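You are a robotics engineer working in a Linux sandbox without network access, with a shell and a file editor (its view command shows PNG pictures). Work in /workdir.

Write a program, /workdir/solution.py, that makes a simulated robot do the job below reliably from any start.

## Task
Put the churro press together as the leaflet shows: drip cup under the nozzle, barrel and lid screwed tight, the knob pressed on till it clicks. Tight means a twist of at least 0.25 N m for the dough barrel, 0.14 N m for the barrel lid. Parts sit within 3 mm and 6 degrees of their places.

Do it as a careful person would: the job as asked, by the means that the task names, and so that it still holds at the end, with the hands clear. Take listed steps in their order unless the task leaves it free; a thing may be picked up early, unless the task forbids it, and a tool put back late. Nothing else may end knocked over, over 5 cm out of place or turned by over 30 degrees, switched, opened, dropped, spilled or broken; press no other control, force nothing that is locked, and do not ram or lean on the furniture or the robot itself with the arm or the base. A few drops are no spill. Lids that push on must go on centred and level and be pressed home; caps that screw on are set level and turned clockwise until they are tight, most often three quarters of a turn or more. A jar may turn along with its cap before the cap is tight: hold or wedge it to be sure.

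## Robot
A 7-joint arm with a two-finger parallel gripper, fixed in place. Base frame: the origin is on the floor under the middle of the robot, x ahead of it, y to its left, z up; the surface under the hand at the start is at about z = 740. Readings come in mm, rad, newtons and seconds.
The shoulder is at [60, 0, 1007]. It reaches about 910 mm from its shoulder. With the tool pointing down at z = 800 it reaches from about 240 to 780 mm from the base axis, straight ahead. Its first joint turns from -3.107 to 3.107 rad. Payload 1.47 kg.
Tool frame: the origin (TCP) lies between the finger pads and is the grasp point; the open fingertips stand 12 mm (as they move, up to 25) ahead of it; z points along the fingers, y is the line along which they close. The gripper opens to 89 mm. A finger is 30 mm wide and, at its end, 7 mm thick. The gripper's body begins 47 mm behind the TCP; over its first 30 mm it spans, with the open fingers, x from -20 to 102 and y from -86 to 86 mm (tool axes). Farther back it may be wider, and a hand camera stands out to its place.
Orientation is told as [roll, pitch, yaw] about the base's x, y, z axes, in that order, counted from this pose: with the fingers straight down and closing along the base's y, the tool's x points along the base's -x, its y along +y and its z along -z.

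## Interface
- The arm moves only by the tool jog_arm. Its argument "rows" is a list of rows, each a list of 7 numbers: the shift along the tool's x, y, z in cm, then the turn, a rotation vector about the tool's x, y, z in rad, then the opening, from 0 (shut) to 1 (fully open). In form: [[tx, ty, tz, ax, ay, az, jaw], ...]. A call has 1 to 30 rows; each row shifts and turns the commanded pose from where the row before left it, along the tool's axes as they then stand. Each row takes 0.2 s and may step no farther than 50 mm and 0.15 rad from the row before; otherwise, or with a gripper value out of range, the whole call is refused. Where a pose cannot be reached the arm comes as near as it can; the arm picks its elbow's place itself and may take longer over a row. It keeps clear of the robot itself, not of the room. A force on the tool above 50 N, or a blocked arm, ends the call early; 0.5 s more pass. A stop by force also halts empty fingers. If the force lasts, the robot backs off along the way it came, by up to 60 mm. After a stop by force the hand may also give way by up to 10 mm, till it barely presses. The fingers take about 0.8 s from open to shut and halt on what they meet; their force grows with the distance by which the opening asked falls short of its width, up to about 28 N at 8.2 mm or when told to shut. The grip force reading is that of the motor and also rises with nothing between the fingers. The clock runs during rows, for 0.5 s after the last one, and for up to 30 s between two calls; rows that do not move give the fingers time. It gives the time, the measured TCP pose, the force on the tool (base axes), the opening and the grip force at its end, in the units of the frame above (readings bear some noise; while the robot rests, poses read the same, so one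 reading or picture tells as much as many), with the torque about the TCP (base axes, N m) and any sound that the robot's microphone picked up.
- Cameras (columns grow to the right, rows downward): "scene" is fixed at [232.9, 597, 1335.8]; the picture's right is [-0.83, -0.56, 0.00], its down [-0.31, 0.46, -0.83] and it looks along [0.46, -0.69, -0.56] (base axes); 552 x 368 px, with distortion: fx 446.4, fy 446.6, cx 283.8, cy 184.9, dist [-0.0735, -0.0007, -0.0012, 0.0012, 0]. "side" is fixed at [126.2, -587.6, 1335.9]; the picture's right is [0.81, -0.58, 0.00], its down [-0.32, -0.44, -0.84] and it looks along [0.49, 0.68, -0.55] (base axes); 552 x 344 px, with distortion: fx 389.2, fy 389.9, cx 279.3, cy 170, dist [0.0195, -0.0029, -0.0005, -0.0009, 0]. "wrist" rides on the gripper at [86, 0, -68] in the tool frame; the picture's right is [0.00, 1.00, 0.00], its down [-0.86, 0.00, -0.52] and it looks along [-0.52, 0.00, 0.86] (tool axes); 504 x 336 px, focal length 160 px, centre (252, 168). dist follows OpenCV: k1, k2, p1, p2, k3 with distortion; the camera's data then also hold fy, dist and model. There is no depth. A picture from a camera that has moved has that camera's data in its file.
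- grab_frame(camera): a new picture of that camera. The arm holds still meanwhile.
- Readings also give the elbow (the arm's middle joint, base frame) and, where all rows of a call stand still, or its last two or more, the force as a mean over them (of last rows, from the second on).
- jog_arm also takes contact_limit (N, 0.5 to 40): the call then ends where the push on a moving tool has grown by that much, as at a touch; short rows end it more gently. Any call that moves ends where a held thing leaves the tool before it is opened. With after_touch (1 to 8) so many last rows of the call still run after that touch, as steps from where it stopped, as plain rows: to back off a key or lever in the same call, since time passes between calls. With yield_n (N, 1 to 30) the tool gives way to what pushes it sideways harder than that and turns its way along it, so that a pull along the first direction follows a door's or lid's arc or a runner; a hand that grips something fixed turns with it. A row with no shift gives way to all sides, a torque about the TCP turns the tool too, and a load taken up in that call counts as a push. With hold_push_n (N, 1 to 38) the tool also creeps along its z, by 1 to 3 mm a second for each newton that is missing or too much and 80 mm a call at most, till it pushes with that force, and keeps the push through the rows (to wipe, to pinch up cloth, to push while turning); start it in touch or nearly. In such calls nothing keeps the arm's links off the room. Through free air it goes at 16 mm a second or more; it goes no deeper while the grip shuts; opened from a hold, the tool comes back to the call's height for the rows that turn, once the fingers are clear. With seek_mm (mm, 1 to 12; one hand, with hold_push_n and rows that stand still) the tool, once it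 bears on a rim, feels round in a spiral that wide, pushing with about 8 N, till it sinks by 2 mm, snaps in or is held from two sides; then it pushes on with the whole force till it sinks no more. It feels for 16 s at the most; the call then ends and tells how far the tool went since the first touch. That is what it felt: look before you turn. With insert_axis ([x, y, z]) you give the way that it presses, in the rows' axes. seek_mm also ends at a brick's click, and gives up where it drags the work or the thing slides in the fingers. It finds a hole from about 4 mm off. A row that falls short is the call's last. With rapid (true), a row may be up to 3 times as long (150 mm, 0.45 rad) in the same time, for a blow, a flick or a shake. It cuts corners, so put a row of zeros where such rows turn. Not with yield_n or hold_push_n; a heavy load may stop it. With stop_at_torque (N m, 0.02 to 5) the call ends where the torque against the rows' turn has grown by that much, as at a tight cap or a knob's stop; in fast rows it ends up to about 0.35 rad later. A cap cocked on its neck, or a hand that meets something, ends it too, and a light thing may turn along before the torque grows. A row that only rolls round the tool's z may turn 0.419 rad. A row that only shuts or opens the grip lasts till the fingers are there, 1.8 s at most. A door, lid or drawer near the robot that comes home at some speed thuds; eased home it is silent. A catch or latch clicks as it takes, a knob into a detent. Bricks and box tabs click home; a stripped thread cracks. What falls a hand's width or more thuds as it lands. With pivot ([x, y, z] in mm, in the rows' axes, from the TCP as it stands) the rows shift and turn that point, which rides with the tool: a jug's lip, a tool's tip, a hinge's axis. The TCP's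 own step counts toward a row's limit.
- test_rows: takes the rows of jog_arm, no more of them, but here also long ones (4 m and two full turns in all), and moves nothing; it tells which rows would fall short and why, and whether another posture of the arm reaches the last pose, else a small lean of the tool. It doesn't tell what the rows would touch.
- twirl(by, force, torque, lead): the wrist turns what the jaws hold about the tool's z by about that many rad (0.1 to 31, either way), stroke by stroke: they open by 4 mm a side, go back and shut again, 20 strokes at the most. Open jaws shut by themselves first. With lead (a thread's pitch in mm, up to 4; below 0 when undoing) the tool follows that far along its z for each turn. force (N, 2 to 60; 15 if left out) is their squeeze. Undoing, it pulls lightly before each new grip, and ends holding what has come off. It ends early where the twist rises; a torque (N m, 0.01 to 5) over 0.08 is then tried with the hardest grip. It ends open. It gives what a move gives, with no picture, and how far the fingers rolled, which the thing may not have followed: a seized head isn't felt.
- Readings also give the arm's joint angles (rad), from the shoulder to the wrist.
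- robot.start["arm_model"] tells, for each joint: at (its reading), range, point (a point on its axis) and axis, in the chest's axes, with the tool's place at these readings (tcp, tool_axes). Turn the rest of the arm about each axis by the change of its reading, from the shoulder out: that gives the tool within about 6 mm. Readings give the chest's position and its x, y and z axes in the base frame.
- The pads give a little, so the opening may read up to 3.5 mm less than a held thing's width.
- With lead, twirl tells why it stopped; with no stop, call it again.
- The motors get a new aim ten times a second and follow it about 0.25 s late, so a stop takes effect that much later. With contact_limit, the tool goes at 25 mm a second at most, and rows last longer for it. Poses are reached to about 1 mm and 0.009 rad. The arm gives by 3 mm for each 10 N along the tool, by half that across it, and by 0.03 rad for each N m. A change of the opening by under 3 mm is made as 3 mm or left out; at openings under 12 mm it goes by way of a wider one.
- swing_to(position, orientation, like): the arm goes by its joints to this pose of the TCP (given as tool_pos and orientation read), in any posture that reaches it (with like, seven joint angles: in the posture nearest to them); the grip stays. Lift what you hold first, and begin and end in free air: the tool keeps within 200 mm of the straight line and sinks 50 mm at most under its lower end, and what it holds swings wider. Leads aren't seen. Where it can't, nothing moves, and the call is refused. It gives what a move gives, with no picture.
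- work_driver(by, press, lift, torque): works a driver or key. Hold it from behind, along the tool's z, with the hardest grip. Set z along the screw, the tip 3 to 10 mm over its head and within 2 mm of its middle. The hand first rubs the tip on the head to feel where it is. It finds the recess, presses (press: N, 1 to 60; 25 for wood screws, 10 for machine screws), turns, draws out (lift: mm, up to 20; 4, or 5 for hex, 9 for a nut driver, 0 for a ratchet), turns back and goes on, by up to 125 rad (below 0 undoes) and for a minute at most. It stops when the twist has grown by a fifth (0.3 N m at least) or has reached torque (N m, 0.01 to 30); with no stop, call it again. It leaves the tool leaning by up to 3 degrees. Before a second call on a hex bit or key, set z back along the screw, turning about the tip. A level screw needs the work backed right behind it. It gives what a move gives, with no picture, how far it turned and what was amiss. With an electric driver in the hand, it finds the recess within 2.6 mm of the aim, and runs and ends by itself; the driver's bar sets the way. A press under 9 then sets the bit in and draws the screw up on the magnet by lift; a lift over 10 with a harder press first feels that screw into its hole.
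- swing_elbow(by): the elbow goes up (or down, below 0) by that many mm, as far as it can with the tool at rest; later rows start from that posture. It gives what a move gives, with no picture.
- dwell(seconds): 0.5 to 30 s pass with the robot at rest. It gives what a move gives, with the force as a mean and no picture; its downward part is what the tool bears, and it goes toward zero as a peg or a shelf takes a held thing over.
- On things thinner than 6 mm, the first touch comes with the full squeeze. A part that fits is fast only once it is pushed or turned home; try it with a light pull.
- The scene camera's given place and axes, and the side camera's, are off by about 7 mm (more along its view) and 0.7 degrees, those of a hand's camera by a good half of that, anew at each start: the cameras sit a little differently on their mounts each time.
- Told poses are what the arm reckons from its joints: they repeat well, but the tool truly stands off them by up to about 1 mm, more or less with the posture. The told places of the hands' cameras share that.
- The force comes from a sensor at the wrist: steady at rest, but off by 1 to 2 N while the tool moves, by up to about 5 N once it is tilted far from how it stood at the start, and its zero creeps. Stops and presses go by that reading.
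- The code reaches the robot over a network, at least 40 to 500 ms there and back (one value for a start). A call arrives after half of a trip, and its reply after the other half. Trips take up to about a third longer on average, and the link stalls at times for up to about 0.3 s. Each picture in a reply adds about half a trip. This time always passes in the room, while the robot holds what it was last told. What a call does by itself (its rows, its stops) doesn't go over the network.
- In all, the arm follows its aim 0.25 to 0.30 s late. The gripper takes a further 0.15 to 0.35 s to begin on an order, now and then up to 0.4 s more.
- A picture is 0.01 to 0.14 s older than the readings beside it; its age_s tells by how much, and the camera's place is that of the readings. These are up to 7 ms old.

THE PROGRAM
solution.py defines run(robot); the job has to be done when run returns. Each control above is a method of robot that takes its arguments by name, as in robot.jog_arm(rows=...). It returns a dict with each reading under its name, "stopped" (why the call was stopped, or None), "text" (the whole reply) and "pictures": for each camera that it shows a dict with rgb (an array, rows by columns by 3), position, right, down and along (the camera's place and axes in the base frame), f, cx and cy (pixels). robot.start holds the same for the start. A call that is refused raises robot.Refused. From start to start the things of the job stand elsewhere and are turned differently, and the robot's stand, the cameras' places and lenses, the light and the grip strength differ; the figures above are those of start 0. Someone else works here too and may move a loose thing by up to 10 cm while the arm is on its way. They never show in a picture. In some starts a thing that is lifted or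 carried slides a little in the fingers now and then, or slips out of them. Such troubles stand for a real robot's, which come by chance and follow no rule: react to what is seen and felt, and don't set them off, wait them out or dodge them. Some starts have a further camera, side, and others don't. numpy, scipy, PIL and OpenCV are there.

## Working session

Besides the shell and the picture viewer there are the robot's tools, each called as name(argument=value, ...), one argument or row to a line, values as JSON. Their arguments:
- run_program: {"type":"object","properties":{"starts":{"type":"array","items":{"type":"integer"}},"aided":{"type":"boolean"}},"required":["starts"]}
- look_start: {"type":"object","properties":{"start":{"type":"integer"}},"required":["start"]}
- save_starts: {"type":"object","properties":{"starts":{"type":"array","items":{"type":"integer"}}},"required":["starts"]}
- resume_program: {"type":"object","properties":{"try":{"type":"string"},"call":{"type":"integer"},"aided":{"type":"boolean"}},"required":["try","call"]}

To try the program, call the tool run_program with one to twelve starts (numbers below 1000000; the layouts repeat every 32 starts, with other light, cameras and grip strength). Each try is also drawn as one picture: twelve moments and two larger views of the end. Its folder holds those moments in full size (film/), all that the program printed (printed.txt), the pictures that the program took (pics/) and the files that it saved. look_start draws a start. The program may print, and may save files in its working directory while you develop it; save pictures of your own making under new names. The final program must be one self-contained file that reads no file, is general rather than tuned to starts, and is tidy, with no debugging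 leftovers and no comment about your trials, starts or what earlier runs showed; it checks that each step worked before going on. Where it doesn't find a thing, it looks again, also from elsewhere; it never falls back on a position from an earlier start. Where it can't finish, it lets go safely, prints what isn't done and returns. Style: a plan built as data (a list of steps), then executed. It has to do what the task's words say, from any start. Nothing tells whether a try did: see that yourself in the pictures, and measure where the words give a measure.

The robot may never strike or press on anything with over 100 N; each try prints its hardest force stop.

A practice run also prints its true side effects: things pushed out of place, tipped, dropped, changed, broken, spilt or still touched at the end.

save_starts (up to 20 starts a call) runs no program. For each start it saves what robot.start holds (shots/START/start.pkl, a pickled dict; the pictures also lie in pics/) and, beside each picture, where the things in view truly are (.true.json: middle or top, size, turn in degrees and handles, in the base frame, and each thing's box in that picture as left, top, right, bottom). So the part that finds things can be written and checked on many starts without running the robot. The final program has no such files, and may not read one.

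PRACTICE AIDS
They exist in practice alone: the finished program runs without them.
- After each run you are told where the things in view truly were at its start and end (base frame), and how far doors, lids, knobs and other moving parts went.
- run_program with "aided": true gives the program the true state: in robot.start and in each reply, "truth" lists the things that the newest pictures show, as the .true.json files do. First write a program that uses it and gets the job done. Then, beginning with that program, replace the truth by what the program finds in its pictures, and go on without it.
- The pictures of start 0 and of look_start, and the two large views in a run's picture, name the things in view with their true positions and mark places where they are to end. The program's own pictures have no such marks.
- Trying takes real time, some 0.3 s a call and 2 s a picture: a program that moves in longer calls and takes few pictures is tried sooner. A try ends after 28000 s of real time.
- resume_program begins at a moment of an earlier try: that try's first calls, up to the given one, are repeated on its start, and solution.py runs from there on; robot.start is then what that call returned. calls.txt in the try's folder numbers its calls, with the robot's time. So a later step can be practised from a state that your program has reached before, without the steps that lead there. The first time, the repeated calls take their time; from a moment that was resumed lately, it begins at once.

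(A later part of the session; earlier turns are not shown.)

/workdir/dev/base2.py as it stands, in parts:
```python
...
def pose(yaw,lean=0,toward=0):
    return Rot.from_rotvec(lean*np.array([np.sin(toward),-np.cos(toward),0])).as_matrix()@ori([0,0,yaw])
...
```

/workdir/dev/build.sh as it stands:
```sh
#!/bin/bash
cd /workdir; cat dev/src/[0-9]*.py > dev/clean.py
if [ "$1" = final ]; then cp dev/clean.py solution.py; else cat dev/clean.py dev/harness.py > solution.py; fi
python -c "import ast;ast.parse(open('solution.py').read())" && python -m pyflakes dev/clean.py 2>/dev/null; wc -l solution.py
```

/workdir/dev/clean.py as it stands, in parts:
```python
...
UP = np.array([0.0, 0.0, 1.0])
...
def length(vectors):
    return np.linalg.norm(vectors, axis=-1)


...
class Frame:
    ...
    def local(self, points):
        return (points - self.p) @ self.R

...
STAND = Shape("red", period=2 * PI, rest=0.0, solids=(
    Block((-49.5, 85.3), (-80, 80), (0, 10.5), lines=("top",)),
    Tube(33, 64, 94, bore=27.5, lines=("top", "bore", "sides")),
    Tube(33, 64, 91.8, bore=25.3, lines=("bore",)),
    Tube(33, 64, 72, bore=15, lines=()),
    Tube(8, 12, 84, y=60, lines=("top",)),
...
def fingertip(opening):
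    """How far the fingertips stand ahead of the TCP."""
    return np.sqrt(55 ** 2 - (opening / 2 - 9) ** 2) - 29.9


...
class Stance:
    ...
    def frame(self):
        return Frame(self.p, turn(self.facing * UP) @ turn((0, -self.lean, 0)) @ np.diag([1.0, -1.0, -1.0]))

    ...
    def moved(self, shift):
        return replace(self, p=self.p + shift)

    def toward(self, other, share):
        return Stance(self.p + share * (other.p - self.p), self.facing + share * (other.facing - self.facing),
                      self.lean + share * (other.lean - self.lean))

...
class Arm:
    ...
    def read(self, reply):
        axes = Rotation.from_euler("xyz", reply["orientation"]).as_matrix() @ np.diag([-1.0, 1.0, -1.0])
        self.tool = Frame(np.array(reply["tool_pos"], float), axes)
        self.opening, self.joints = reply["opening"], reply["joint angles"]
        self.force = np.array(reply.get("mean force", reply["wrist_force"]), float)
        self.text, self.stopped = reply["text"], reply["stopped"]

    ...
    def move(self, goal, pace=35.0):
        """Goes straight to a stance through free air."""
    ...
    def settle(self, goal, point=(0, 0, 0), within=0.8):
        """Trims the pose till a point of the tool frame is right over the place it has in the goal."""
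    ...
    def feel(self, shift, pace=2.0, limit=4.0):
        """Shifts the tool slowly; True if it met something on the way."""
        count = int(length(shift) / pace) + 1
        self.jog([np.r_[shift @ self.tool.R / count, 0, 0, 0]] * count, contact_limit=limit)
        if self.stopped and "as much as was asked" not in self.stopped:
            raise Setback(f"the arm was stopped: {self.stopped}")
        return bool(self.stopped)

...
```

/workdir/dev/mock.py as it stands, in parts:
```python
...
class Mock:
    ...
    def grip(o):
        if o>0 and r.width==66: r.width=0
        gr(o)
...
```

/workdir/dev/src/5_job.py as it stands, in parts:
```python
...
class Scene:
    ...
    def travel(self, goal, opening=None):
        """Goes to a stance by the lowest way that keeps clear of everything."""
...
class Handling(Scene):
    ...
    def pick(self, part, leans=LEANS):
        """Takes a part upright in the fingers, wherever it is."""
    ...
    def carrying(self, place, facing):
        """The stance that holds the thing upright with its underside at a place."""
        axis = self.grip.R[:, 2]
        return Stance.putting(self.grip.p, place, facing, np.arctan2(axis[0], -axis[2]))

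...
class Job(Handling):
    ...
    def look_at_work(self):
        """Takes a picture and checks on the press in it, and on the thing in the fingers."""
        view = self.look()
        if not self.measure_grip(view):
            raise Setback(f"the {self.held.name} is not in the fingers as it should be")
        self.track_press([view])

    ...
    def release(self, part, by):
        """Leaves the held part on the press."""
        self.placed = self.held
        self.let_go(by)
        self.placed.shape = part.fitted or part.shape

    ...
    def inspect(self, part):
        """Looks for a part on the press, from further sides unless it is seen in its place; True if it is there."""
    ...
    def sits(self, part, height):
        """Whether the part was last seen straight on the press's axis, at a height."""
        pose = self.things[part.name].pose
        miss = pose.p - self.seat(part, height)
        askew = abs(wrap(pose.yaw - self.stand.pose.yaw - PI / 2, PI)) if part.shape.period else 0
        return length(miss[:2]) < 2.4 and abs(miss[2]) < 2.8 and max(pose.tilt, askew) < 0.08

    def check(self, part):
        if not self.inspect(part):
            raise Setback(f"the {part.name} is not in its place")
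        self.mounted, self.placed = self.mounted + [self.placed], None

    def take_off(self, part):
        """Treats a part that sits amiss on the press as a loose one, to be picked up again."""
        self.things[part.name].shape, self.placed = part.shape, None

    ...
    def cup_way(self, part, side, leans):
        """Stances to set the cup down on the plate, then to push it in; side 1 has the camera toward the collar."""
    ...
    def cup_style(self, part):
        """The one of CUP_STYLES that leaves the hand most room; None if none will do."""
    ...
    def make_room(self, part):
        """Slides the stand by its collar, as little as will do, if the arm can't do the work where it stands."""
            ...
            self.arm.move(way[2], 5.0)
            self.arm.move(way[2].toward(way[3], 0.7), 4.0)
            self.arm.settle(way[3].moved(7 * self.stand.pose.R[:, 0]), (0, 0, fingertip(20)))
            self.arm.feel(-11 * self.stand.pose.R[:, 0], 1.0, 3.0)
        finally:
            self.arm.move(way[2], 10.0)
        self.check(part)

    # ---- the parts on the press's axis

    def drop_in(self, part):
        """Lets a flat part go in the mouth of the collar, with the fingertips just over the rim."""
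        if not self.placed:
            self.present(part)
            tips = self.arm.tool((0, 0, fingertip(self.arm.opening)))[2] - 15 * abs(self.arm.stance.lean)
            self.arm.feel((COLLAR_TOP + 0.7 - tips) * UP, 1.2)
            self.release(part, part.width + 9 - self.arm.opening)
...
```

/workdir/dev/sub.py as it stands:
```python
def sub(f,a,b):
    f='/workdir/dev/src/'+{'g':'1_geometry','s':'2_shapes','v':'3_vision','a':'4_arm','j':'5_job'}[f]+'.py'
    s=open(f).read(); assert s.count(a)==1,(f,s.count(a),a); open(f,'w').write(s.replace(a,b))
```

run_program(
  starts=[0,20,21,7],
  aided=true,
)

```text
start 0: the program ran to its end; ended at 247 s after 178 calls; force stops 0; side effects: none; picture: runs/029_start0/film.png
truly, at the start (base frame, mm): press stand middle [635.0, -30.0, 787.0], turned -90.0 degrees; drip cup middle [570.0, -225.0, 753.0], turned -90.0 degrees; star nozzle middle [585.0, 255.0, 753.0], turned -90.0 degrees; sealing ring middle [585.0, 168.0, 755.0], turned -90.0 degrees; plunger middle [705.0, 165.0, 827.0], turned -90.0 degrees; cross handle middle [660.0, -270.0, 753.0], turned -90.0 degrees; dough barrel middle [705.0, 250.0, 799.0], turned -90.0 degrees; barrel lid middle [570.0, -312.0, 753.0], turned -90.0 degrees; top knob middle [727.0, -270.0, 756.0], turned -90.0 degrees; grey spares tray middle [645.0, -270.0, 746.0], turned -90.0 degrees
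truly, at the end (base frame, mm): press stand middle [635.0, -30.0, 787.0], turned -90.0 degrees; drip cup middle [656.0, -30.0, 763.0], turned -124.0 degrees; star nozzle middle [585.0, 255.0, 753.0], turned -90.0 degrees; sealing ring middle [585.0, 168.0, 755.0], turned -90.0 degrees; plunger middle [705.0, 165.0, 827.0], turned -90.0 degrees; cross handle middle [660.0, -270.0, 753.0], turned -90.0 degrees; dough barrel middle [705.0, 250.0, 799.0], turned -90.0 degrees; barrel lid middle [570.0, -312.0, 753.0], turned -90.0 degrees; top knob middle [727.0, -270.0, 756.0], turned -90.0 degrees; grey parts tray middle [645.0, 210.0, 746.0], turned -90.0 degrees; grey spares tray middle [645.0, -270.0, 746.0], turned -90.0 degrees
While trying to slide the drip cup under the collar: the drip cup is not in its place
While trying to slide the drip cup under the collar: the drip cup is not in its place
While trying to slide the drip cup under the collar: the drip cup is not in its place
While trying to slide the drip cup under the collar: the drip cup is not in its place
While trying to slide the drip cup under the collar: the drip cup is not in its place
While trying to slide the drip cup under the collar: the drip cup is not in its place
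Not done: slide the drip cup under the collar; put the star nozzle into the collar; lay the sealing ring on the nozzle; screw the dough barrel tight; put the plunger into the barrel; screw the barrel lid tight; put the cross handle on the rod; press the top knob on till it clicks
calls 178 pics 44 cpu 30

start 20: the program ran to its end; ended at 275 s after 178 calls; force stops 0; side effects: none; picture: runs/029_start20/film.png
truly, at the start (base frame, mm): press stand middle [683.0, 75.0, 787.0], turned -72.0 degrees; drip cup middle [573.0, -133.0, 753.0], turned -91.0 degrees; star nozzle middle [585.0, 348.0, 753.0], turned -89.0 degrees; sealing ring middle [587.0, 261.0, 755.0], turned -89.0 degrees; plunger middle [707.0, 261.0, 827.0], turned -89.0 degrees; cross handle middle [662.0, -179.0, 753.0], turned -91.0 degrees; dough barrel middle [705.0, 346.0, 799.0], turned -89.0 degrees; barrel lid middle [572.0, -220.0, 753.0], turned -91.0 degrees; top knob middle [729.0, -180.0, 756.0], turned -91.0 degrees; grey parts tray middle [646.0, 305.0, 746.0], turned -89.0 degrees
truly, at the end (base frame, mm): press stand middle [683.0, 75.0, 787.0], turned -72.0 degrees; drip cup middle [703.0, 82.0, 763.0], turned -105.0 degrees; star nozzle middle [585.0, 348.0, 753.0], turned -89.0 degrees; sealing ring middle [587.0, 261.0, 755.0], turned -89.0 degrees; plunger middle [707.0, 261.0, 827.0], turned -89.0 degrees; cross handle middle [662.0, -179.0, 753.0], turned -91.0 degrees; dough barrel middle [705.0, 346.0, 799.0], turned -89.0 degrees; barrel lid middle [572.0, -220.0, 753.0], turned -91.0 degrees; top knob middle [729.0, -180.0, 756.0], turned -91.0 degrees; grey spares tray middle [647.0, -179.0, 746.0], turned -91.0 degrees
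While trying to slide the drip cup under the collar: the drip cup is not in its place
While trying to slide the drip cup under the collar: the drip cup is not in its place
While trying to slide the drip cup under the collar: the drip cup is not in its place
While trying to slide the drip cup under the collar: the drip cup is not in its place
While trying to slide the drip cup under the collar: the drip cup is not in its place
While trying to slide the drip cup under the collar: the drip cup is not in its place
Not done: slide the drip cup under the collar; put the star nozzle into the collar; lay the sealing ring on the nozzle; screw the dough barrel tight; put the plunger into the barrel; screw the barrel lid tight; put the cross handle on the rod; press the top knob on till it clicks
calls 178 pics 44 cpu 30

start 21: the program ran to its end; ended at 491 s after 259 calls; force stops 0; side effects: none; picture: runs/029_start21/film.png
truly, at the start (base frame, mm): press stand middle [715.0, 61.0, 787.0], turned 96.0 degrees; drip cup middle [570.0, -125.0, 753.0], turned -90.0 degrees; star nozzle middle [583.0, 360.0, 753.0], turned -90.0 degrees; sealing ring middle [583.0, 273.0, 755.0], turned -90.0 degrees; plunger middle [703.0, 270.0, 827.0], turned -90.0 degrees; cross handle middle [660.0, -170.0, 753.0], turned -90.0 degrees; dough barrel middle [703.0, 355.0, 799.0], turned -90.0 degrees; barrel lid middle [570.0, -212.0, 753.0], turned -90.0 degrees; top knob middle [727.0, -170.0, 756.0], turned -90.0 degrees; grey parts tray middle [643.0, 315.0, 746.0], turned -90.0 degrees
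truly, at the end (base frame, mm): press stand middle [682.0, 57.0, 787.0], turned 96.0 degrees; drip cup middle [662.0, 56.0, 763.0], turned -74.0 degrees; star nozzle middle [664.0, 55.0, 809.0], turned 174.0 degrees; sealing ring middle [664.0, 55.0, 821.0], turned -174.0 degrees; plunger middle [665.0, 56.0, 907.0], turned -107.0 degrees; cross handle middle [665.0, 56.0, 973.0], turned -84.0 degrees; dough barrel middle [665.0, 55.0, 879.0], turned -148.0 degrees; barrel lid middle [665.0, 55.0, 933.0], turned -23.0 degrees; top knob middle [665.0, 56.0, 994.0], turned -82.0 degrees; grey spares tray middle [645.0, -170.0, 746.0], turned -90.0 degrees
calls 259 pics 58 cpu 32

start 7: the program ran to its end; ended at 498 s after 229 calls; force stops 0; side effects: none; picture: runs/029_start7/film.png
truly, at the start (base frame, mm): press stand middle [695.0, 84.0, 787.0], turned -162.0 degrees; drip cup middle [570.0, -125.0, 753.0], turned -90.0 degrees; star nozzle middle [578.0, 357.0, 753.0], turned -89.0 degrees; sealing ring middle [579.0, 270.0, 755.0], turned -89.0 degrees; plunger middle [699.0, 268.0, 827.0], turned -89.0 degrees; cross handle middle [660.0, -170.0, 753.0], turned -90.0 degrees; dough barrel middle [698.0, 353.0, 799.0], turned -89.0 degrees; barrel lid middle [570.0, -212.0, 753.0], turned -90.0 degrees; top knob middle [727.0, -170.0, 756.0], turned -90.0 degrees; grey spares tray middle [645.0, -170.0, 746.0], turned -90.0 degrees
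truly, at the end (base frame, mm): press stand middle [695.0, 84.0, 787.0], turned -162.0 degrees; drip cup middle [701.0, 64.0, 763.0], turned 24.0 degrees; star nozzle middle [578.0, 357.0, 753.0], turned -89.0 degrees; sealing ring middle [579.0, 270.0, 755.0], turned -89.0 degrees; plunger middle [699.0, 268.0, 827.0], turned -89.0 degrees; cross handle middle [660.0, -170.0, 753.0], turned -90.0 degrees; dough barrel middle [698.0, 353.0, 799.0], turned -89.0 degrees; barrel lid middle [570.0, -212.0, 753.0], turned -90.0 degrees; top knob middle [727.0, -170.0, 756.0], turned -90.0 degrees; grey spares tray middle [645.0, -170.0, 746.0], turned -90.0 degrees
While trying to slide the drip cup under the collar: the drip cup is not in its place
While trying to slide the drip cup under the collar: the drip cup is not in its place
While trying to slide the drip cup under the collar: the drip cup is not in its place
While trying to slide the drip cup under the collar: the drip cup is not in its place
While trying to slide the drip cup under the collar: the drip cup is not in its place
While trying to slide the drip cup under the collar: the drip cup is not in its place
Not done: slide the drip cup under the collar; put the star nozzle into the collar; lay the sealing ring on the nozzle; screw the dough barrel tight; put the plunger into the barrel; screw the barrel lid tight; put the cross handle on the rod; press the top knob on till it clicks
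calls 229 pics 44 cpu 34
```

```bash
cd /workdir && for s in 0 20 7 21; do echo "-- $s"; cut -c1-200 runs/029_start$s/log.txt | sed -n '/== let_go/,/SETBACK\|== present/p' | head -24 | grep -v PIC; done
```

```text
-- 0
== let_go 
#33 jog_1  t56.3 [585.2, -30.2, 781.4] [0.005, 0.328, -3.14] F[0.02, 0.13, 0.75] o66.5 g0.0  
#34 jog_7  t58.5 [535.5, -30.6, 785.5] [-0.004, 0.295, -3.142] F[0.1, 0.5, -0.4] o66.5 g0.1  
#35 jog_1  t60.1 [535.8, -30.5, 785.7] [-0.005, 0.299, -3.142] F[0.05, 0.23, -0.21] o20.1 g0.2  
#36 jog_8  t62.4 [572.2, -30.3, 785.3] [0.003, 0.302, -3.139] F[-0.2, 0.2, -0.4] o20.1 g0.0  
#37 jog_6  t64.2 [596.2, -30.0, 786.2] [0.003, 0.302, -3.139] F[0.1, 0.3, 0.0] o20.1 g0.1  
#38 jog_2  t65.2 [598.5, -29.9, 785.4] [0.003, 0.302, -3.139] F[-0.1, 0.2, -0.3] o20.1 g0.1  
#39 jog_12 {'contact_limit': 3.0} t68.2 [609.7, -30.5, 785.2] [-0.005, 0.297, -3.14] F[-0.8, 0.4, 0.0] o20.1 g0.0  
#40 jog_4  t69.6 [573.7, -30.3, 784.8] [0.004, 0.302, -3.138] F[0.1, 0.1, -0.4] o20.1 g0.1  
== inspect drip cup
#41 jog_4  t71.1 [573.0, -29.8, 950.5] [0.003, 0.3, -3.138] F[-0.3, 0.3, -0.1] o20.1 g0.1  
#42 jog_4  t73.3 [731.8, -30.2, 951.3] [-0.005, 0.0, -3.142] F[0.0, 0.3, -0.1] o20.1 g0.0  
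#43 jog_3  t75.9 [730.8, -30.2, 829.7] [0.004, 0.005, -3.14] F[0.0, 0.2, 0.2] o88.7 g0.2  
     confirm press ok 0.72/0.78 [652.6 -30.1 740.4] y-179.5 tilt0.0 d[-0.2 -0.1  0.4] err[-0.4 -0.2  0.4] true[635.0, -30.0, 787.0] y-90 tilt0
     confirm drip cup ok 0.76/0.47 [655.9 -30.1 754. ] y-0.0 tilt0.0 d[ 3.  -0.2  0. ] err[-0.1 -0.1  0. ] true[656.0, -30.0, 763.0] y-124 tilt0
#45 jog_2  t77.3 [692.3, -29.4, 876.5] [0.002, -0.003, -3.14] F[0.1, 0.3, 0.1] o88.7 g0.0  
     confirm press ok 0.71/0.78 [653.2 -29.7 740.4] y179.9 tilt0.0 d[0.4 0.2 0.4] err[0.2 0.3 0.4] true[635.0, -30.0, 787.0] y-90 tilt0
     confirm drip cup ok 0.77/0.43 0.36/0.61 0.32/0.67 0.36/0.66 0.34/0.62 0.00/0.56 [656. -30. 754.] y-0.0 tilt0.0 d[ 3.2 -0.1  0. ] err[-0. -0.  0.] true[656.0, -30.0, 763.0] y-124 tilt0
#47 jog_1  t78.7 [705.6, -30.9, 860.3] [0.001, 0.0, -3.14] F[-0.5, -0.2, -0.9] o88.7 g0.0  
     confirm press ok 0.78/0.75 [652.6 -30.2 740.4] y-179.6 tilt0.0 d[-0.2 -0.3  0.4] err[-0.4 -0.3  0.4] true[635.0, -30.0, 787.0] y-90 tilt0
     confirm drip cup ok 0.80/0.43 0.50/0.59 0.24/0.73 0.34/0.68 0.34/0.62 0.00/0.56 [656.  -30.1 754. ] y-0.0 tilt0.0 d[ 3.2 -0.2  0. ] err[-0.  -0.1  0. ] true[656.0, -30.0, 763.0] y-124 tilt0
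-- 20
== let_go 
#34 jog_1  t60.4 [636.7, 60.9, 782.2] [0.0, 0.321, -2.831] F[-0.38, -0.13, 0.02] o66.8 g0.0  
#35 jog_7  t62.5 [588.1, 45.1, 785.6] [0.0, 0.3, -2.822] F[-0.1, -0.1, -0.1] o66.8 g0.0  
#36 jog_1  t64.2 [588.1, 45.2, 785.6] [0.0, 0.3, -2.824] F[0.06, -0.09, -0.1] o19.9 g0.0  
#37 jog_8  t66.5 [624.1, 57.5, 784.4] [-0.002, 0.299, -2.831] F[-0.2, -0.1, 0.1] o19.9 g0.1  
#38 jog_6  t68.4 [646.1, 63.2, 786.1] [0.0, 0.299, -2.831] F[-0.3, 0.0, -0.2] o19.9 g0.1  
#39 jog_2  t69.5 [647.7, 64.2, 786.0] [0.0, 0.3, -2.831] F[-0.4, -0.2, -0.1] o19.9 g0.1  
#40 jog_11 {'contact_limit': 3.0} t72.4 [658.5, 68.1, 786.4] [0.0, 0.3, -2.831] F[-0.4, -0.5, -0.1] o20.4 g0.5  
#41 jog_4  t73.9 [623.5, 56.7, 785.5] [0.0, 0.3, -2.831] F[-0.9, -0.2, 0.4] o19.9 g0.1  
== inspect drip cup
#42 jog_4  t75.5 [622.4, 56.7, 949.6] [0.0, 0.3, -2.831] F[-0.3, 0.1, 0.1] o19.9 g0.1  
#43 jog_3  t77.7 [739.0, 99.2, 951.0] [-0.002, 0.004, -2.824] F[0.3, 0.1, -0.4] o19.9 g0.1  
#44 jog_3  t80.3 [761.7, 103.9, 830.7] [0.0, -0.003, -2.824] F[0.1, 0.3, -0.3] o88.4 g0.0  
     confirm press ok 0.56/0.62 [697.3  80.  739.1] y-161.8 tilt0.0 d[-2.3 -1.2 -0.9] err[-2.8 -0.7 -0.9] true[683.0, 75.0, 787.0] y-72 tilt0
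     confirm drip cup ok 0.48/0.15 [702.8  82.1 754. ] y17.9 tilt0.0 d[3.2 0.9 0. ] err[-0.2  0.1  0. ] true[703.0, 82.0, 763.0] y-105 tilt0
#46 jog_2  t81.9 [738.0, 93.1, 875.8] [-0.002, 0.002, -2.832] F[-0.4, -0.1, 0.5] o88.8 g0.0  
     confirm press ok 0.60/0.72 [697.9  80.2 738.9] y-161.6 tilt0.0 d[-1.7 -0.9 -1.1] err[-2.2 -0.4 -1.1] true[683.0, 75.0, 787.0] y-72 tilt0
     confirm drip cup ok 0.47/0.18 0.31/0.31 0.24/0.44 0.10/0.35 0.00/0.39 0.00/0.26 [702.7  82.  754. ] y17.9 tilt0.0 d[3.1 0.9 0. ] err[-0.3  0.   0. ] true[703.0, 82.0, 763.0] y-105 tilt0
#48 jog_1  t83.8 [751.6, 98.2, 860.0] [-0.002, 0.0, -2.832] F[0.5, 0.1, -0.3] o88.4 g0.0  
     confirm press ok 0.57/0.67 [697.7  80.3 739.2] y-161.8 tilt0.0 d[-1.9 -0.8 -0.8] err[-2.4 -0.3 -0.8] true[683.0, 75.0, 787.0] y-72 tilt0
     confirm drip cup ok 0.49/0.19 0.29/0.33 0.29/0.47 0.16/0.38 0.00/0.39 0.00/0.26 [702.7  82.  754. ] y17.9 tilt0.0 d[3.1 0.8 0. ] err[-0.3  0.   0. ] true[703.0, 82.0, 763.0] y-105 tilt0
-- 7
== let_go 
#36 jog_1  t70.0 [681.7, 124.9, 777.9] [0.0, 0.011, -1.262] F[-0.09, -0.21, 0.51] o67.9 g0.1  
#37 jog_7  t72.1 [667.4, 168.2, 793.9] [-0.002, 0.152, -1.26] F[-0.1, -0.2, 0.3] o67.9 g0.0  
#38 jog_1  t74.1 [667.5, 168.1, 794.1] [-0.002, 0.152, -1.26] F[0.05, -0.16, 0.24] o19.9 g0.0  
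#39 jog_7  t76.2 [678.4, 138.6, 789.9] [0.005, -0.047, -1.26] F[0.0, 0.4, 0.2] o19.9 g0.0  
#40 jog_5  t77.9 [683.4, 120.2, 787.5] [0.002, -0.206, -1.269] F[-0.1, 0.0, 0.1] o19.9 g0.0  
#41 jog_2  t79.1 [683.7, 118.1, 786.6] [0.0, -0.258, -1.26] F[-0.2, -0.1, 0.1] o19.9 g0.0  
#42 jog_2  t80.2 [683.7, 119.0, 786.2] [-0.005, -0.269, -1.258] F[0.1, 0.0, 0.0] o19.9 g0.0  
#43 jog_11 {'contact_limit': 3.0} t83.1 [686.9, 107.8, 786.2] [-0.005, -0.269, -1.258] F[0.0, 0.5, -0.1] o19.9 g0.3  
#44 jog_4  t84.8 [678.1, 138.4, 790.3] [0.002, -0.049, -1.262] F[0.3, -0.1, 0.2] o19.9 g0.1  
== inspect drip cup
#45 jog_4  t86.6 [677.9, 138.0, 950.1] [0.002, -0.049, -1.262] F[0.3, -0.1, 0.4] o19.9 g0.0  
#46 jog_27  t92.7 [723.9, -6.6, 950.4] [0.003, -0.001, 1.876] F[-0.1, -0.2, 0.2] o19.9 g0.1  
#47 jog_3  t94.2 [723.3, -6.8, 830.1] [0.003, 0.0, 1.878] F[-0.1, -0.2, 0.1] o88.9 g0.0  
     confirm press ok 0.67/0.67 [699.9  68.4 740. ] y107.2 tilt0.0 d[-0.2  0.7  0. ] err[-0.4  1.6  0. ] true[695.0, 84.0, 787.0] y-162 tilt0
     confirm drip cup ok 0.71/0.32 [701.   64.9 754. ] y107.6 tilt0.0 d[ 0.9 -2.8  0. ] err[-0.  -0.1  0. ] true[701.0, 65.0, 763.0] y23 tilt0
#49 jog_3  t95.9 [722.7, -7.2, 950.6] [-0.004, 0.004, 1.878] F[-0.1, 0.1, -0.1] o88.9 g0.0  
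#50 jog_27  t102.1 [683.7, 119.3, 950.6] [0.004, 0.002, -1.26] F[-0.3, -0.1, 0.1] o88.9 g0.1  
#51 jog_2  t103.3 [683.2, 119.3, 860.8] [-0.004, -0.002, -1.262] F[-0.2, 0.2, 0.0] o88.9 g0.0  
     confirm press ok 0.69/0.70 [700.2  66.4 739.7] y108.0 tilt0.0 d[ 0.1 -1.3 -0.3] err[-0.4 -0.5 -0.3] true[695.0, 84.0, 787.0] y-162 tilt0
     confirm drip cup ok 0.72/0.34 0.39/0.25 0.25/0.38 0.26/0.34 0.23/0.31 0.20/0.24 [700.8  65.  754. ] y107.6 tilt0.0 d[ 0.7 -2.7  0. ] err[-0.2 -0.   0. ] true[701.0, 65.0, 763.0] y23 tilt0
#53 jog_2  t106.1 [683.7, 118.5, 949.6] [-0.004, -0.002, -1.262] F[-0.2, 0.0, 0.4] o88.9 g0.0  
-- 21
== let_go 
#50 jog_1  t87.8 [724.8, 62.9, 778.0] [-0.005, 0.007, -3.03] F[-0.28, -0.09, 0.86] o68.0 g0.1  
#51 jog_6  t89.7 [769.4, 67.4, 792.7] [0.0, 0.145, -3.032] F[-0.3, -0.1, -0.3] o68.0 g0.1  
#52 jog_1  t91.3 [769.1, 67.7, 792.5] [0.001, 0.148, -3.032] F[-0.02, -0.2, 0.01] o20.0 g0.0  
#53 jog_7  t93.5 [737.3, 64.7, 790.4] [-0.002, -0.049, -3.032] F[0.2, 0.1, 0.1] o20.0 g0.1  
#54 jog_5  t95.1 [718.3, 61.9, 788.8] [0.003, -0.169, -3.034] F[-0.2, 0.4, -0.1] o20.0 g0.1  
#55 jog_2  t96.1 [716.6, 61.3, 786.9] [0.002, -0.208, -3.03] F[0.0, 0.2, 0.1] o20.0 g0.0  
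#56 jog_2  t97.1 [716.4, 62.6, 787.1] [-0.002, -0.215, -3.028] F[-0.1, 0.2, -0.1] o20.0 g0.0  
#57 jog_12 {'contact_limit': 3.0} t100.5 [706.4, 61.3, 786.8] [-0.002, -0.215, -3.028] F[0.1, 0.2, 0.2] o20.0 g0.0 stopped in row 12: the force on the tool changed by as much as was asked; the command
#58 jog_4  t101.9 [737.6, 64.1, 789.9] [0.005, -0.059, -3.028] F[0.0, 0.2, -0.1] o20.0 g0.0  
== inspect drip cup
#59 jog_1  t103.4 [741.3, 64.8, 832.3] [-0.002, 0.005, -3.037] F[-0.1, 0.2, -0.3] o88.8 g0.0  
     confirm press ok 0.65/0.81 [662.6  56.  739.3] y6.7 tilt0.0 d[-1.5 -0.1 -0.7] err[-1.5  1.1 -0.7] true[682.0, 57.0, 787.0] y96 tilt0
     confirm drip cup ok 0.76/0.50 [662.3  56.5 754. ] y6.4 tilt0.0 d[-1.9  0.4  0. ] err[0.3 0.5 0. ] true[662.0, 56.0, 763.0] y-74 tilt0
== present star nozzle
== let_go 
#82 jog_1  t134.1 [665.2, 57.2, 857.9] [0.0, 0.002, -3.051] F[-0.06, -0.07, -0.59] o58.4 g0.0  
#83 jog_2  t135.2 [664.1, 57.0, 878.1] [0.0, 0.002, -3.051] F[-0.3, 0.0, -0.3] o58.4 g0.1  
== inspect star nozzle
#84 jog_1  t136.6 [629.5, 52.3, 875.7] [0.0, 0.002, -3.051] F[-0.1, -0.1, 0.1] o88.4 g0.1  
     confirm press ok 0.78/0.45 [664.6  56.  740.5] y6.3 tilt0.0 d[ 0.5 -0.2  0.5] err[0.5 0.9 0.5] true[682.0, 57.0, 787.0] y96 tilt0
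     confirm star nozzle ok 0.78/0.56 [664.8  56.  800.7] y5.3 tilt0.2 d[0.2 0.1 0.7] err[-0.2  0.1  0.7] true[665.0, 56.0, 809.0] y174 tilt0
```

```bash
cd /workdir && grep -n "def slide_in" -A32 dev/src_028/5_job.py; for r in 027_start0 027_start2 027_start5 027_start9 028_start14 028_start17 028_start18 028_start20 028_start21 028_start23 028_start29 028_start7; do echo -n "$r "; grep "confirm drip cup" runs/$r/log.txt | tail -1 | cut -c1-170; done
```

```text
490:    def slide_in(self, part):
491-        """Sets the cup down on the stand's plate and pushes it between the rails."""
492-        cup, style = self.things[part.name], self.cup_style(part)
493-        if style is None:
494-            raise Setback("there is no way in for the cup")
495-        way = self.cup_way(part, *style)
496-        ahead, aside, height = self.stand.pose.local(cup.pose.p)
497-        if self.held or not (-5 < ahead < 65 and abs(aside) < 5 and height > 9):
498-            if not self.held:
499-                self.pick(part, [way[0].lean])
500-            for height in (STAND.height + 10, part.home + 22):
501-                self.travel(self.carrying(self.stand.pose((74, 0, height)), way[0].facing))
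502-                self.look_at_press()
503-                way = self.cup_way(part, *style)
504-            self.arm.move(self.carrying(self.stand.pose((60, 0, part.home + 5)), way[0].facing), 8.0)
505-            self.arm.feel(-5.5 * UP, 1.2)
506-            self.let_go()
507-            self.arm.move(way[1], 8.0)
508-            self.arm.grip(20)
509-        else:
510-            self.arm.grip(20)
511-            self.travel(way[1])
512-        self.arm.move(way[2], 5.0)
513-        self.arm.move(way[2].toward(way[3], 0.8), 4.0)
514-        self.arm.feel(way[3].p - self.arm.tool.p, 1.0)
515-        self.arm.move(way[2], 10.0)
516-        self.check_seated(part)
517-
518-    def drop_in(self, part):
519-        """Lets a flat part go in the mouth of the collar, with the fingertips just over the rim."""
520-        if not self.on_press(part):
521-            self.present(part)
522-            tips = self.arm.tool((0, 0, fingertip(self.arm.opening)))[2] - 15 * abs(self.arm.stance.lean)
027_start0      confirm drip cup ok 0.83/0.40 [653.5 -29.9 754. ] y0.7 tilt0.0 d[0.5 0.1 0. ] err[-0.5  0.1  0. ] true[654.0, -30.0, 763.0] y-82 tilt0
027_start2      confirm drip cup ok 0.80/0.39 [695.5 -76.1 754. ] y-5.1 tilt0.0 d[ 0.3 -1.2  0. ] err[-0.5  0.9  0. ] true[696.0, -77.0, 763.0] y-58 tilt0
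027_start5      confirm drip cup ok 0.80/0.51 [653.1  70.5 754. ] y0.8 tilt0.0 d[-0.4  0.2  0. ] err[0.1 0.5 0. ] true[653.0, 70.0, 763.0] y-99 tilt0
027_start9      confirm drip cup ok 0.70/0.45 [ 662.7 -115.5  754. ] y12.5 tilt0.0 d[-0.7 -0.7  0. ] err[-0.3 -0.5  0. ] true[663.0, -115.0, 763.0] y-44 tilt0
028_start14      confirm drip cup ok 0.66/0.32 [681.1 -87.5 754. ] y-101.2 tilt0.0 d[-0.   1.3  0. ] err[-0.9  0.5  0. ] true[682.0, -88.0, 763.0] y135 tilt0
028_start17      confirm drip cup ok 0.74/0.14 [586.1  47.9 754. ] y70.9 tilt0.0 d[ 0.5 -1.9  0. ] err[ 0.1 -1.1  0. ] true[586.0, 49.0, 763.0] y-50 tilt0
028_start18      confirm drip cup ok 0.71/0.35 [665.7  87.1 754. ] y-23.5 tilt0.0 d[ 0.6 -0.   0. ] err[0.7 0.1 0. ] true[665.0, 87.0, 763.0] y-107 tilt0
028_start20      confirm drip cup ok 0.55/0.21 [697.6  80.8 754. ] y17.5 tilt0.0 d[0.5 0.8 0. ] err[-0.4 -0.2  0. ] true[698.0, 81.0, 763.0] y-106 tilt0
028_start21      confirm drip cup ok 0.68/0.51 [663.4  54.9 754. ] y6.1 tilt0.0 d[ 0.8 -0.7  0. ] err[-0.6 -0.1  0. ] true[664.0, 55.0, 763.0] y-28 tilt0
028_start23      confirm drip cup ok 0.75/0.44 [675.9   7.9 754. ] y7.7 tilt0.0 d[2.4 0.1 0. ] err[-1.1  0.9  0. ] true[677.0, 7.0, 763.0] y-46 tilt0
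028_start29      confirm drip cup ok 0.52/0.37 [703.4 -98.6 754. ] y17.0 tilt0.0 d[ 1.  -1.2  0. ] err[-0.6 -1.6  0. ] true[704.0, -97.0, 763.0] y-37 tilt0
028_start7      confirm drip cup ok 0.60/0.29 [703.   67.9 754. ] y108.1 tilt0.0 d[ 2.9 -1.   0. ] err[0.  0.9 0. ] true[703.0, 67.0, 763.0] y15 tilt0
```

```bash
cd /workdir && python - <<'E'
exec(open('dev/sub.py').read())
s=open('dev/src/5_job.py').read()
a=s.index("    def slide_in(self, part):"); b=s.index("    # ---- the parts on the press's axis")
new='''    def set_on_plate(self, part, way):
        """Fetches the cup and sets it down in front of the rails."""
        self.take_off(part)
        if not self.held:
            self.pick(part, [way[0].lean])
        for height in (STAND.height + 10, part.home + 22):
            self.travel(self.carrying(self.stand.pose((74, 0, height)), way[0].facing))
            self.look_at_work()
        self.arm.move(self.carrying(self.stand.pose((60, 0, part.home + 5)), way[0].facing), 8.0)
        self.arm.feel(-5.5 * UP, 1.2)
        self.release(part, 12)
        self.arm.move(way[1], 8.0)

    def push_cup(self, way, beyond):
        """Pushes the cup along the rails with the fingertips, so far beyond the end of its way."""
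        front = self.stand.pose.R[:, 0]
        self.arm.grip(20)
        self.travel(way[1])
        try:
            self.arm.move(way[2], 5.0)
            self.arm.move(way[2].toward(way[3], 0.7), 4.0)
            self.arm.settle(way[3].moved(6 * front), (0, 0, fingertip(20)))
            self.arm.feel(way[3].frame((0, 0, fingertip(20))) - beyond * front - self.arm.tool((0, 0, fingertip(20))), 1.0, 3.0)
        finally:
            self.arm.move(way[2], 10.0)

    def slide_in(self, part):
        """Slides the cup under the collar; it can't be pulled back from there, so it is eased up to its place."""
        self.make_room(part)
        cup, way, beyond = self.things[part.name], self.cup_way(part, *self.cup_style(part)), 0.0
        if not (self.placed and abs(self.stand.pose.local(cup.pose.p)[1]) < 6):
            self.set_on_plate(part, way)
        for _ in range(3):
            self.push_cup(way, beyond)
            self.inspect(part)
            short = self.stand.pose.local(cup.pose.p)[0] if self.placed else 0
            if short < 1.6:
                break
            beyond += min(short - 0.3, 2.5)
        self.check(part)

'''
open('dev/src/5_job.py','w').write(s[:a]+new+s[b:])
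sub('j','length(miss[:2]) < 2.4 and','length(miss[:2]) < 3 and')
E
python dev/mock.py '[0,7,21]'; dev/build.sh; cut -c1-190 runs/029_start21/log.txt | grep "confirm\|SETBACK\|==\|seek\|twirl\|snap" | sed -n '/present sealing/,$p' | cut -c1-175
```

```text
0 | n163 t271 cpu15 | slid0 0.3 | lid:pick c4 l0.00
7 | n166 t286 cpu14 | cup:pick c2 l0.00 | slid0 -0.27 | lid:pick c2 l0.00
21 | n172 t295 cpu16 | cup:pick c2 l0.00 | slid35 -0.22 | lid:pick c2 l0.00
1683 solution.py
== present sealing ring
== pick sealing ring
     confirm sealing ring ok 0.79/0.62 [582.4 273.5 750.9] y-0.0 tilt0.0 d[ 0.   0.2 -0.4] err[-0.6  0.5 -1.1] true[583.0, 273.0, 755.0] y-90 tilt0
     confirm dough barrel ok 0.67/0.73 [703.  355.4 744.4] y-0.0 tilt0.0 d[-0.5  0.8  1.2] err[-0.   0.4  0.4] true[703.0, 355.0, 799.0] y-90 tilt0
     confirm plunger ok 0.74/0.70 [703.  269.7 743.1] y0.0 tilt0.0 d[ 0.4  0.1 -0. ] err[ 0.  -0.3 -0.9] true[703.0, 270.0, 827.0] y-90 tilt0
     confirm sealing ring ok 0.64/0.63 [582.5 272.2 750.9] y-0.0 tilt0.0 d[ 0.1 -1.3  0. ] err[-0.5 -0.8 -1.1] true[583.0, 273.0, 755.0] y-90 tilt0
     confirm sealing ring ok 0.51/0.56 0.50/0.57 0.41/0.37 0.32/0.27 0.32/0.24 [581.8 273.8 776.7] y88.9 tilt0.5 d[0.1 1.1 0.2] err[-0.3  0.8 -0.3] true[582.0, 273.0, 780.0] y
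     confirm sealing ring ok 0.55/0.77 0.47/0.67 0.47/0.45 0.29/0.34 0.32/0.27 [642.1  53.3 859.5] y4.9 tilt1.9 d[0.8 0.1 1.1] err[0.  0.3 0.5] true[642.0, 53.0, 862.0] y-174 
     confirm press ok 0.71/0.46 [664.2  56.  740.3] y6.3 tilt0.0 d[-0.4  0.1  0.3] err[0.1 1.  0.3] true[682.0, 57.0, 787.0] y96 tilt0
     confirm sealing ring ok 0.59/0.73 0.58/0.73 0.46/0.52 0.42/0.54 0.28/0.24 [666.1  55.8 842.4] y5.3 tilt1.3 d[1.2 0.3 1.3] err[0.1 0.8 1.4] true[666.0, 55.0, 844.0] y-174 
== let_go 
== inspect sealing ring
     confirm press ok 0.76/0.48 [664.1  56.1 740.5] y6.3 tilt0.0 d[-0.5  0.2  0.5] err[0.  1.1 0.5] true[682.0, 57.0, 787.0] y96 tilt0
     confirm sealing ring ok 0.90/0.61 [664.5  56.  819.3] y5.3 tilt0.8 d[ 0.3 -0.1  1.3] err[-0.5  1.   1.3] true[665.0, 55.0, 821.0] y-173 tilt0
== present dough barrel
== pick dough barrel
     confirm dough barrel ok 0.67/0.64 [702.6 355.2 744. ] y-0.0 tilt0.0 d[-0.4 -0.2 -0.3] err[-0.4  0.2  0. ] true[703.0, 355.0, 799.0] y-90 tilt0
     confirm plunger ok 0.85/0.75 [702.3 269.5 743. ] y0.0 tilt0.0 d[-0.7 -0.2 -0.1] err[-0.7 -0.5 -1. ] true[703.0, 270.0, 827.0] y-90 tilt0
     confirm dough barrel ok 0.63/0.88 [702.3 355.2 743.9] y-0.0 tilt0.0 d[-0.2 -0.  -0.1] err[-0.7  0.2 -0.1] true[703.0, 355.0, 799.0] y-90 tilt0
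     confirm dough barrel ok 0.53/0.73 0.53/0.73 0.47/0.77 0.43/0.77 0.36/0.71 [702.  355.2 768.8] y51.8 tilt0.6 d[1.2 0.6 0.1] err[-0.4  0.6 -0.2] true[702.0, 355.0, 824.0] y
     confirm dough barrel ok 0.53/0.70 0.46/0.69 0.40/0.66 0.33/0.63 0.40/0.61 [641.5  53.8 859.3] y5.0 tilt0.5 d[0.3 0.1 0.3] err[-0.2  0.2  0.3] true[642.0, 54.0, 914.0] y-1
     confirm press ok 0.70/0.31 [665.   56.1 740.5] y6.3 tilt0.0 d[ 0.8 -0.   0.5] err[0.9 1.1 0.5] true[682.0, 57.0, 787.0] y96 tilt0
     confirm dough barrel ok 0.59/0.66 0.55/0.68 0.52/0.67 0.49/0.60 0.47/0.57 [664.8  56.8 841.8] y5.5 tilt0.4 d[0.5 0.  0.8] err[0.5 0.9 0.8] true[664.0, 56.0, 896.0] y-136 
== insert dough barrel
== let_go 
== inspect dough barrel
     confirm press ok 0.75/0.36 [664.5  56.2 740.9] y6.2 tilt0.0 d[0.4 0.  0.9] err[0.4 1.1 0.9] true[682.0, 57.0, 787.0] y96 tilt0
     confirm dough barrel ok 0.61/0.54 [665.6  56.2 823. ] y5.6 tilt1.0 d[ 1.1  0.  -1. ] err[-0.3  1.2 -1. ] true[665.0, 55.0, 879.0] y-145 tilt0
== present plunger
== pick plunger
     confirm plunger ok 0.64/0.63 [702.7 270.1 743.4] y0.0 tilt0.0 d[0.4 0.5 0.5] err[-0.3  0.1 -0.6] true[703.0, 270.0, 827.0] y-90 tilt0
     confirm plunger ok 0.69/0.60 [702.7 270.3 743.3] y0.0 tilt0.0 d[-0.1  0.2 -0.1] err[-0.3  0.3 -0.7] true[703.0, 270.0, 827.0] y-90 tilt0
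     confirm plunger ok 0.71/0.89 0.68/0.89 0.65/0.89 0.55/0.60 0.53/0.60 [702.9 269.2 769.7] y22.8 tilt0.4 d[0.4 0.  0.4] err[-0.2  0.9 -0.3] true[703.0, 269.0, 853.0] y-90 t
     confirm plunger ok 0.68/0.85 0.67/0.86 0.64/0.86 0.56/0.60 0.54/0.48 [642.5  54.2 958.9] y5.3 tilt0.3 d[0.3 0.  0.6] err[-0.1  0.5 -0.1] true[643.0, 54.0, 1042.0] y-108 t
     confirm press ok 0.44/0.28 [663.1  54.1 738.5] y6.5 tilt0.0 d[-1.4 -2.1 -1.5] err[-1.  -0.9 -1.5] true[682.0, 57.0, 787.0] y96 tilt0
     confirm plunger ok 0.69/0.89 0.69/0.89 0.65/0.88 0.57/0.47 0.59/0.48 [665.9  56.6 940.6] y5.2 tilt0.2 d[-0.  -0.1  0.1] err[-0.8  0.8 -0.4] true[667.0, 56.0, 1024.0] y-10
== insert plunger
== let_go 
== inspect plunger
     confirm press ok 0.54/0.34 [663.1  56.1 739.6] y7.2 tilt0.0 d[-1.5 -0.1 -0.4] err[-1.1  1.4 -0.4] true[682.0, 57.0, 787.0] y96 tilt0
     confirm plunger ok 0.70/0.56 [664.8  56.5 825. ] y5.3 tilt0.1 d[0.6 0.3 1. ] err[-0.1  0.7  1. ] true[665.0, 56.0, 907.0] y-107 tilt0
== present barrel lid
== pick barrel lid
     confirm barrel lid ok 0.73/0.42 [ 570.5 -212.4  744.5] y-0.0 tilt0.0 d[ 0.7 -0.8  0.2] err[ 0.5 -0.4  1. ] true[570.0, -212.0, 753.0] y-90 tilt0
     confirm cross handle ok 0.78/0.66 [ 660.7 -170.1  743.7] y-90.1 tilt0.0 d[ 0.6 -0.3 -0.1] err[ 0.7 -0.1 -0.3] true[660.0, -170.0, 753.0] y-90 tilt0
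     confirm top knob ok 0.79/0.41 [ 727.7 -170.2  744.2] y-0.0 tilt0.0 d[ 1.7  0.2 -0. ] err[ 0.7 -0.2  0.3] true[727.0, -170.0, 756.0] y-90 tilt0
     confirm barrel lid ok 0.75/0.82 [ 569.7 -211.7  744.2] y-0.0 tilt0.0 d[-0.9  0.6 -0.3] err[-0.3  0.3  0.7] true[570.0, -212.0, 753.0] y-90 tilt0
     confirm barrel lid ok 0.70/0.78 0.70/0.78 0.26/0.77 0.23/0.80 0.32/0.52 [ 570.1 -212.4  769.6] y-57.0 tilt0.3 d[ 0.3 -0.7  0.5] err[0.1 0.7 0.1] true[570.0, -213.0, 779.0
     confirm barrel lid ok 0.76/0.91 0.75/0.91 0.27/0.85 0.20/0.72 0.33/0.66 [ 642.1   55.3 1014.2] y5.2 tilt0.2 d[0.2 0.  0.5] err[-0.9  0.3  0.7] true[643.0, 55.0, 1023.0] y
     confirm press ok 0.54/0.38 [663.   56.3 739.3] y7.4 tilt0.0 d[-0.   0.1 -0.7] err[-1.1  1.6 -0.7] true[682.0, 57.0, 787.0] y96 tilt0
     confirm barrel lid ok 0.75/0.91 0.75/0.91 0.25/0.89 0.19/0.74 0.30/0.66 [664.8  55.7 997.7] y5.2 tilt0.1 d[0.3 0.  0.3] err[-1.2  0.7  0.2] true[666.0, 55.0, 1007.0] y-28
== insert barrel lid
== let_go 
== inspect barrel lid
     confirm press ok 0.44/0.33 [662.4  56.6 739. ] y6.3 tilt0.0 d[-0.6  0.5 -1. ] err[-1.7  1.6 -1. ] true[682.0, 57.0, 787.0] y96 tilt0
     confirm barrel lid ok 0.69/0.67 [663.6  56.1 922.2] y5.2 tilt1.4 d[ 0.  -0.5 -1.3] err[-1.2  1.1 -1.3] true[665.0, 55.0, 933.0] y-23 tilt0
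== present cross handle
== pick cross handle
     confirm cross handle ok 0.82/0.23 [ 659.8 -170.4  743.8] y-89.8 tilt0.0 d[-1.  -0.3  0.1] err[-0.2 -0.4 -0.2] true[660.0, -170.0, 753.0] y-90 tilt0
     confirm top knob ok 0.74/0.54 [ 726.6 -170.1  744. ] y-0.0 tilt0.0 d[-1.   0.1 -0.2] err[-0.4 -0.1  0.1] true[727.0, -170.0, 756.0] y-90 tilt0
     confirm cross handle ok 0.87/0.38 [ 659.5 -169.1  743.5] y-90.0 tilt0.0 d[-0.2  1.4 -0.3] err[-0.5  0.9 -0.5] true[660.0, -170.0, 753.0] y-90 tilt0
     confirm cross handle ok 0.83/0.28 0.83/0.28 0.48/0.26 0.35/0.23 0.36/0.25 [ 658.5 -169.6  768.7] y-90.0 tilt0.3 d[-0.1 -0.5 -0. ] err[-0.5  1.4 -0.3] true[659.0, -171.0, 
     confirm cross handle ok 0.74/0.37 0.73/0.37 0.72/0.37 0.38/0.35 0.26/0.35 [ 690.8   81.1 1014.3] y-83.5 tilt0.2 d[ 0.  -0.2  0.1] err[-0.2  0.1  0.3] true[691.0, 81.0, 10
     confirm press ok 0.52/0.45 [663.   55.7 739.9] y8.1 tilt0.0 d[ 0.5 -0.9 -0.1] err[-1.2  1.2 -0.1] true[682.0, 57.0, 787.0] y96 tilt0
     confirm cross handle ok 0.68/0.32 0.69/0.31 0.75/0.31 0.43/0.30 0.29/0.29 [662.4  56.2 996.9] y-84.0 tilt0.2 d[ 0.   0.  -0.2] err[-0.6  1.2 -0.1] true[663.0, 55.0, 1006.
== insert cross handle
== let_go 
== inspect cross handle
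     confirm press ok 0.44/0.36 [662.6  56.8 738.7] y6.6 tilt0.0 d[ 0.2  0.2 -1.3] err[-1.5  1.8 -1.3] true[682.0, 57.0, 787.0] y96 tilt0
     confirm cross handle ok 0.79/0.60 [663.7  56.9 964.2] y96.1 tilt0.7 d[-0.1  0.7  0.2] err[-0.3  1.   0.2] true[664.0, 56.0, 973.0] y-84 tilt0
== present top knob
== pick top knob
     confirm top knob ok 0.83/0.69 [ 727.6 -169.5  743.9] y-0.0 tilt0.0 d[ 1.   0.6 -0.1] err[0.6 0.5 0. ] true[727.0, -170.0, 756.0] y-90 tilt0
     confirm top knob ok 0.68/0.85 [ 726.5 -169.6  743.8] y-0.0 tilt0.0 d[-1.1 -0.1 -0.1] err[-0.5  0.4 -0. ] true[727.0, -170.0, 756.0] y-90 tilt0
     confirm top knob ok 0.89/0.77 0.83/0.77 0.79/0.77 0.19/0.85 0.26/0.81 [ 725.3 -169.2  768.8] y-2.8 tilt0.0 d[0.2 0.  0.2] err[-0.7  0.8 -0. ] true[726.0, -170.0, 781.0] y
     confirm top knob ok 0.90/0.72 0.88/0.72 0.47/0.80 0.21/0.80 0.19/0.71 [ 641.8   55.7 1014.5] y5.7 tilt0.0 d[0.5 0.1 0.3] err[-0.2  0.7  0.7] true[642.0, 55.0, 1026.0] y-8
     confirm press ok 0.56/0.38 [662.6  56.6 739.4] y6.6 tilt0.0 d[-0.1 -0.2 -0.6] err[-1.5  1.7 -0.6] true[682.0, 57.0, 787.0] y96 tilt0
     confirm top knob ok 0.89/0.71 0.82/0.72 0.35/0.83 0.30/0.83 0.24/0.72 [664.   56.5 997.7] y5.2 tilt0.1 d[0.5 0.1 0.3] err[-1.1  0.5  0.9] true[665.0, 56.0, 1009.0] y-82 t
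== insert top knob
== let_go 
#252 jog_4  t483.1 [664.6, 56.6, 1030.8] [-0.006, 0.018, -3.044] F[-3.17, -1.03, 20.54] o0.0 g22.0  ['heard: snap']
== inspect top knob
     confirm press ok 0.52/0.36 [662.5  56.5 739.1] y6.4 tilt0.0 d[-0.1 -0.2 -0.9] err[-1.6  1.5 -0.9] true[682.0, 57.0, 787.0] y96 tilt0
     confirm top knob ok 0.66/0.59 [662.6  56.1 979.4] y5.2 tilt0.4 d[-1.  -0.6 -2.6] err[-2.5  0.1 -2.4] true[665.0, 56.0, 994.0] y-82 tilt0
```

```bash
cd /workdir && python - <<'E'
exec(open('dev/sub.py').read())
sub('j','length(miss[:2]) < 3 and abs(miss[2]) < 2.8 and','length(miss[:2]) < 4 and -4.5 < miss[2] < 2.8 and')
E
dev/build.sh
cat > dev/res.py <<'E'
# compact verdict from the truth saved with the last pictures of aided runs
import sys,glob,pickle,re,numpy as np
for d in sorted(glob.glob(f'/workdir/runs/{sys.argv[1]}*')):
    log=open(d+'/log.txt').read()
    sb=re.findall(r'SETBACK (.*)',log); sk=len(re.findall('seek_mm',log))
    weak=[(m[0],float(m[1])) for m in re.findall(r'confirm ([a-z ]+) ok (\d\.\d\d)/',log) if float(m[1])<0.45]
    fails=re.findall(r'(?:confirm|search) ([a-z ]+) FAILED',log)
    print(d.split('/')[-1],'setbacks',sb,'seeks',sk,'fails',fails,'weak',weak,'thud' if 'thud' in log else '','CRASH' if 'Traceback' in log else '')
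E
```

```text
1683 solution.py
```

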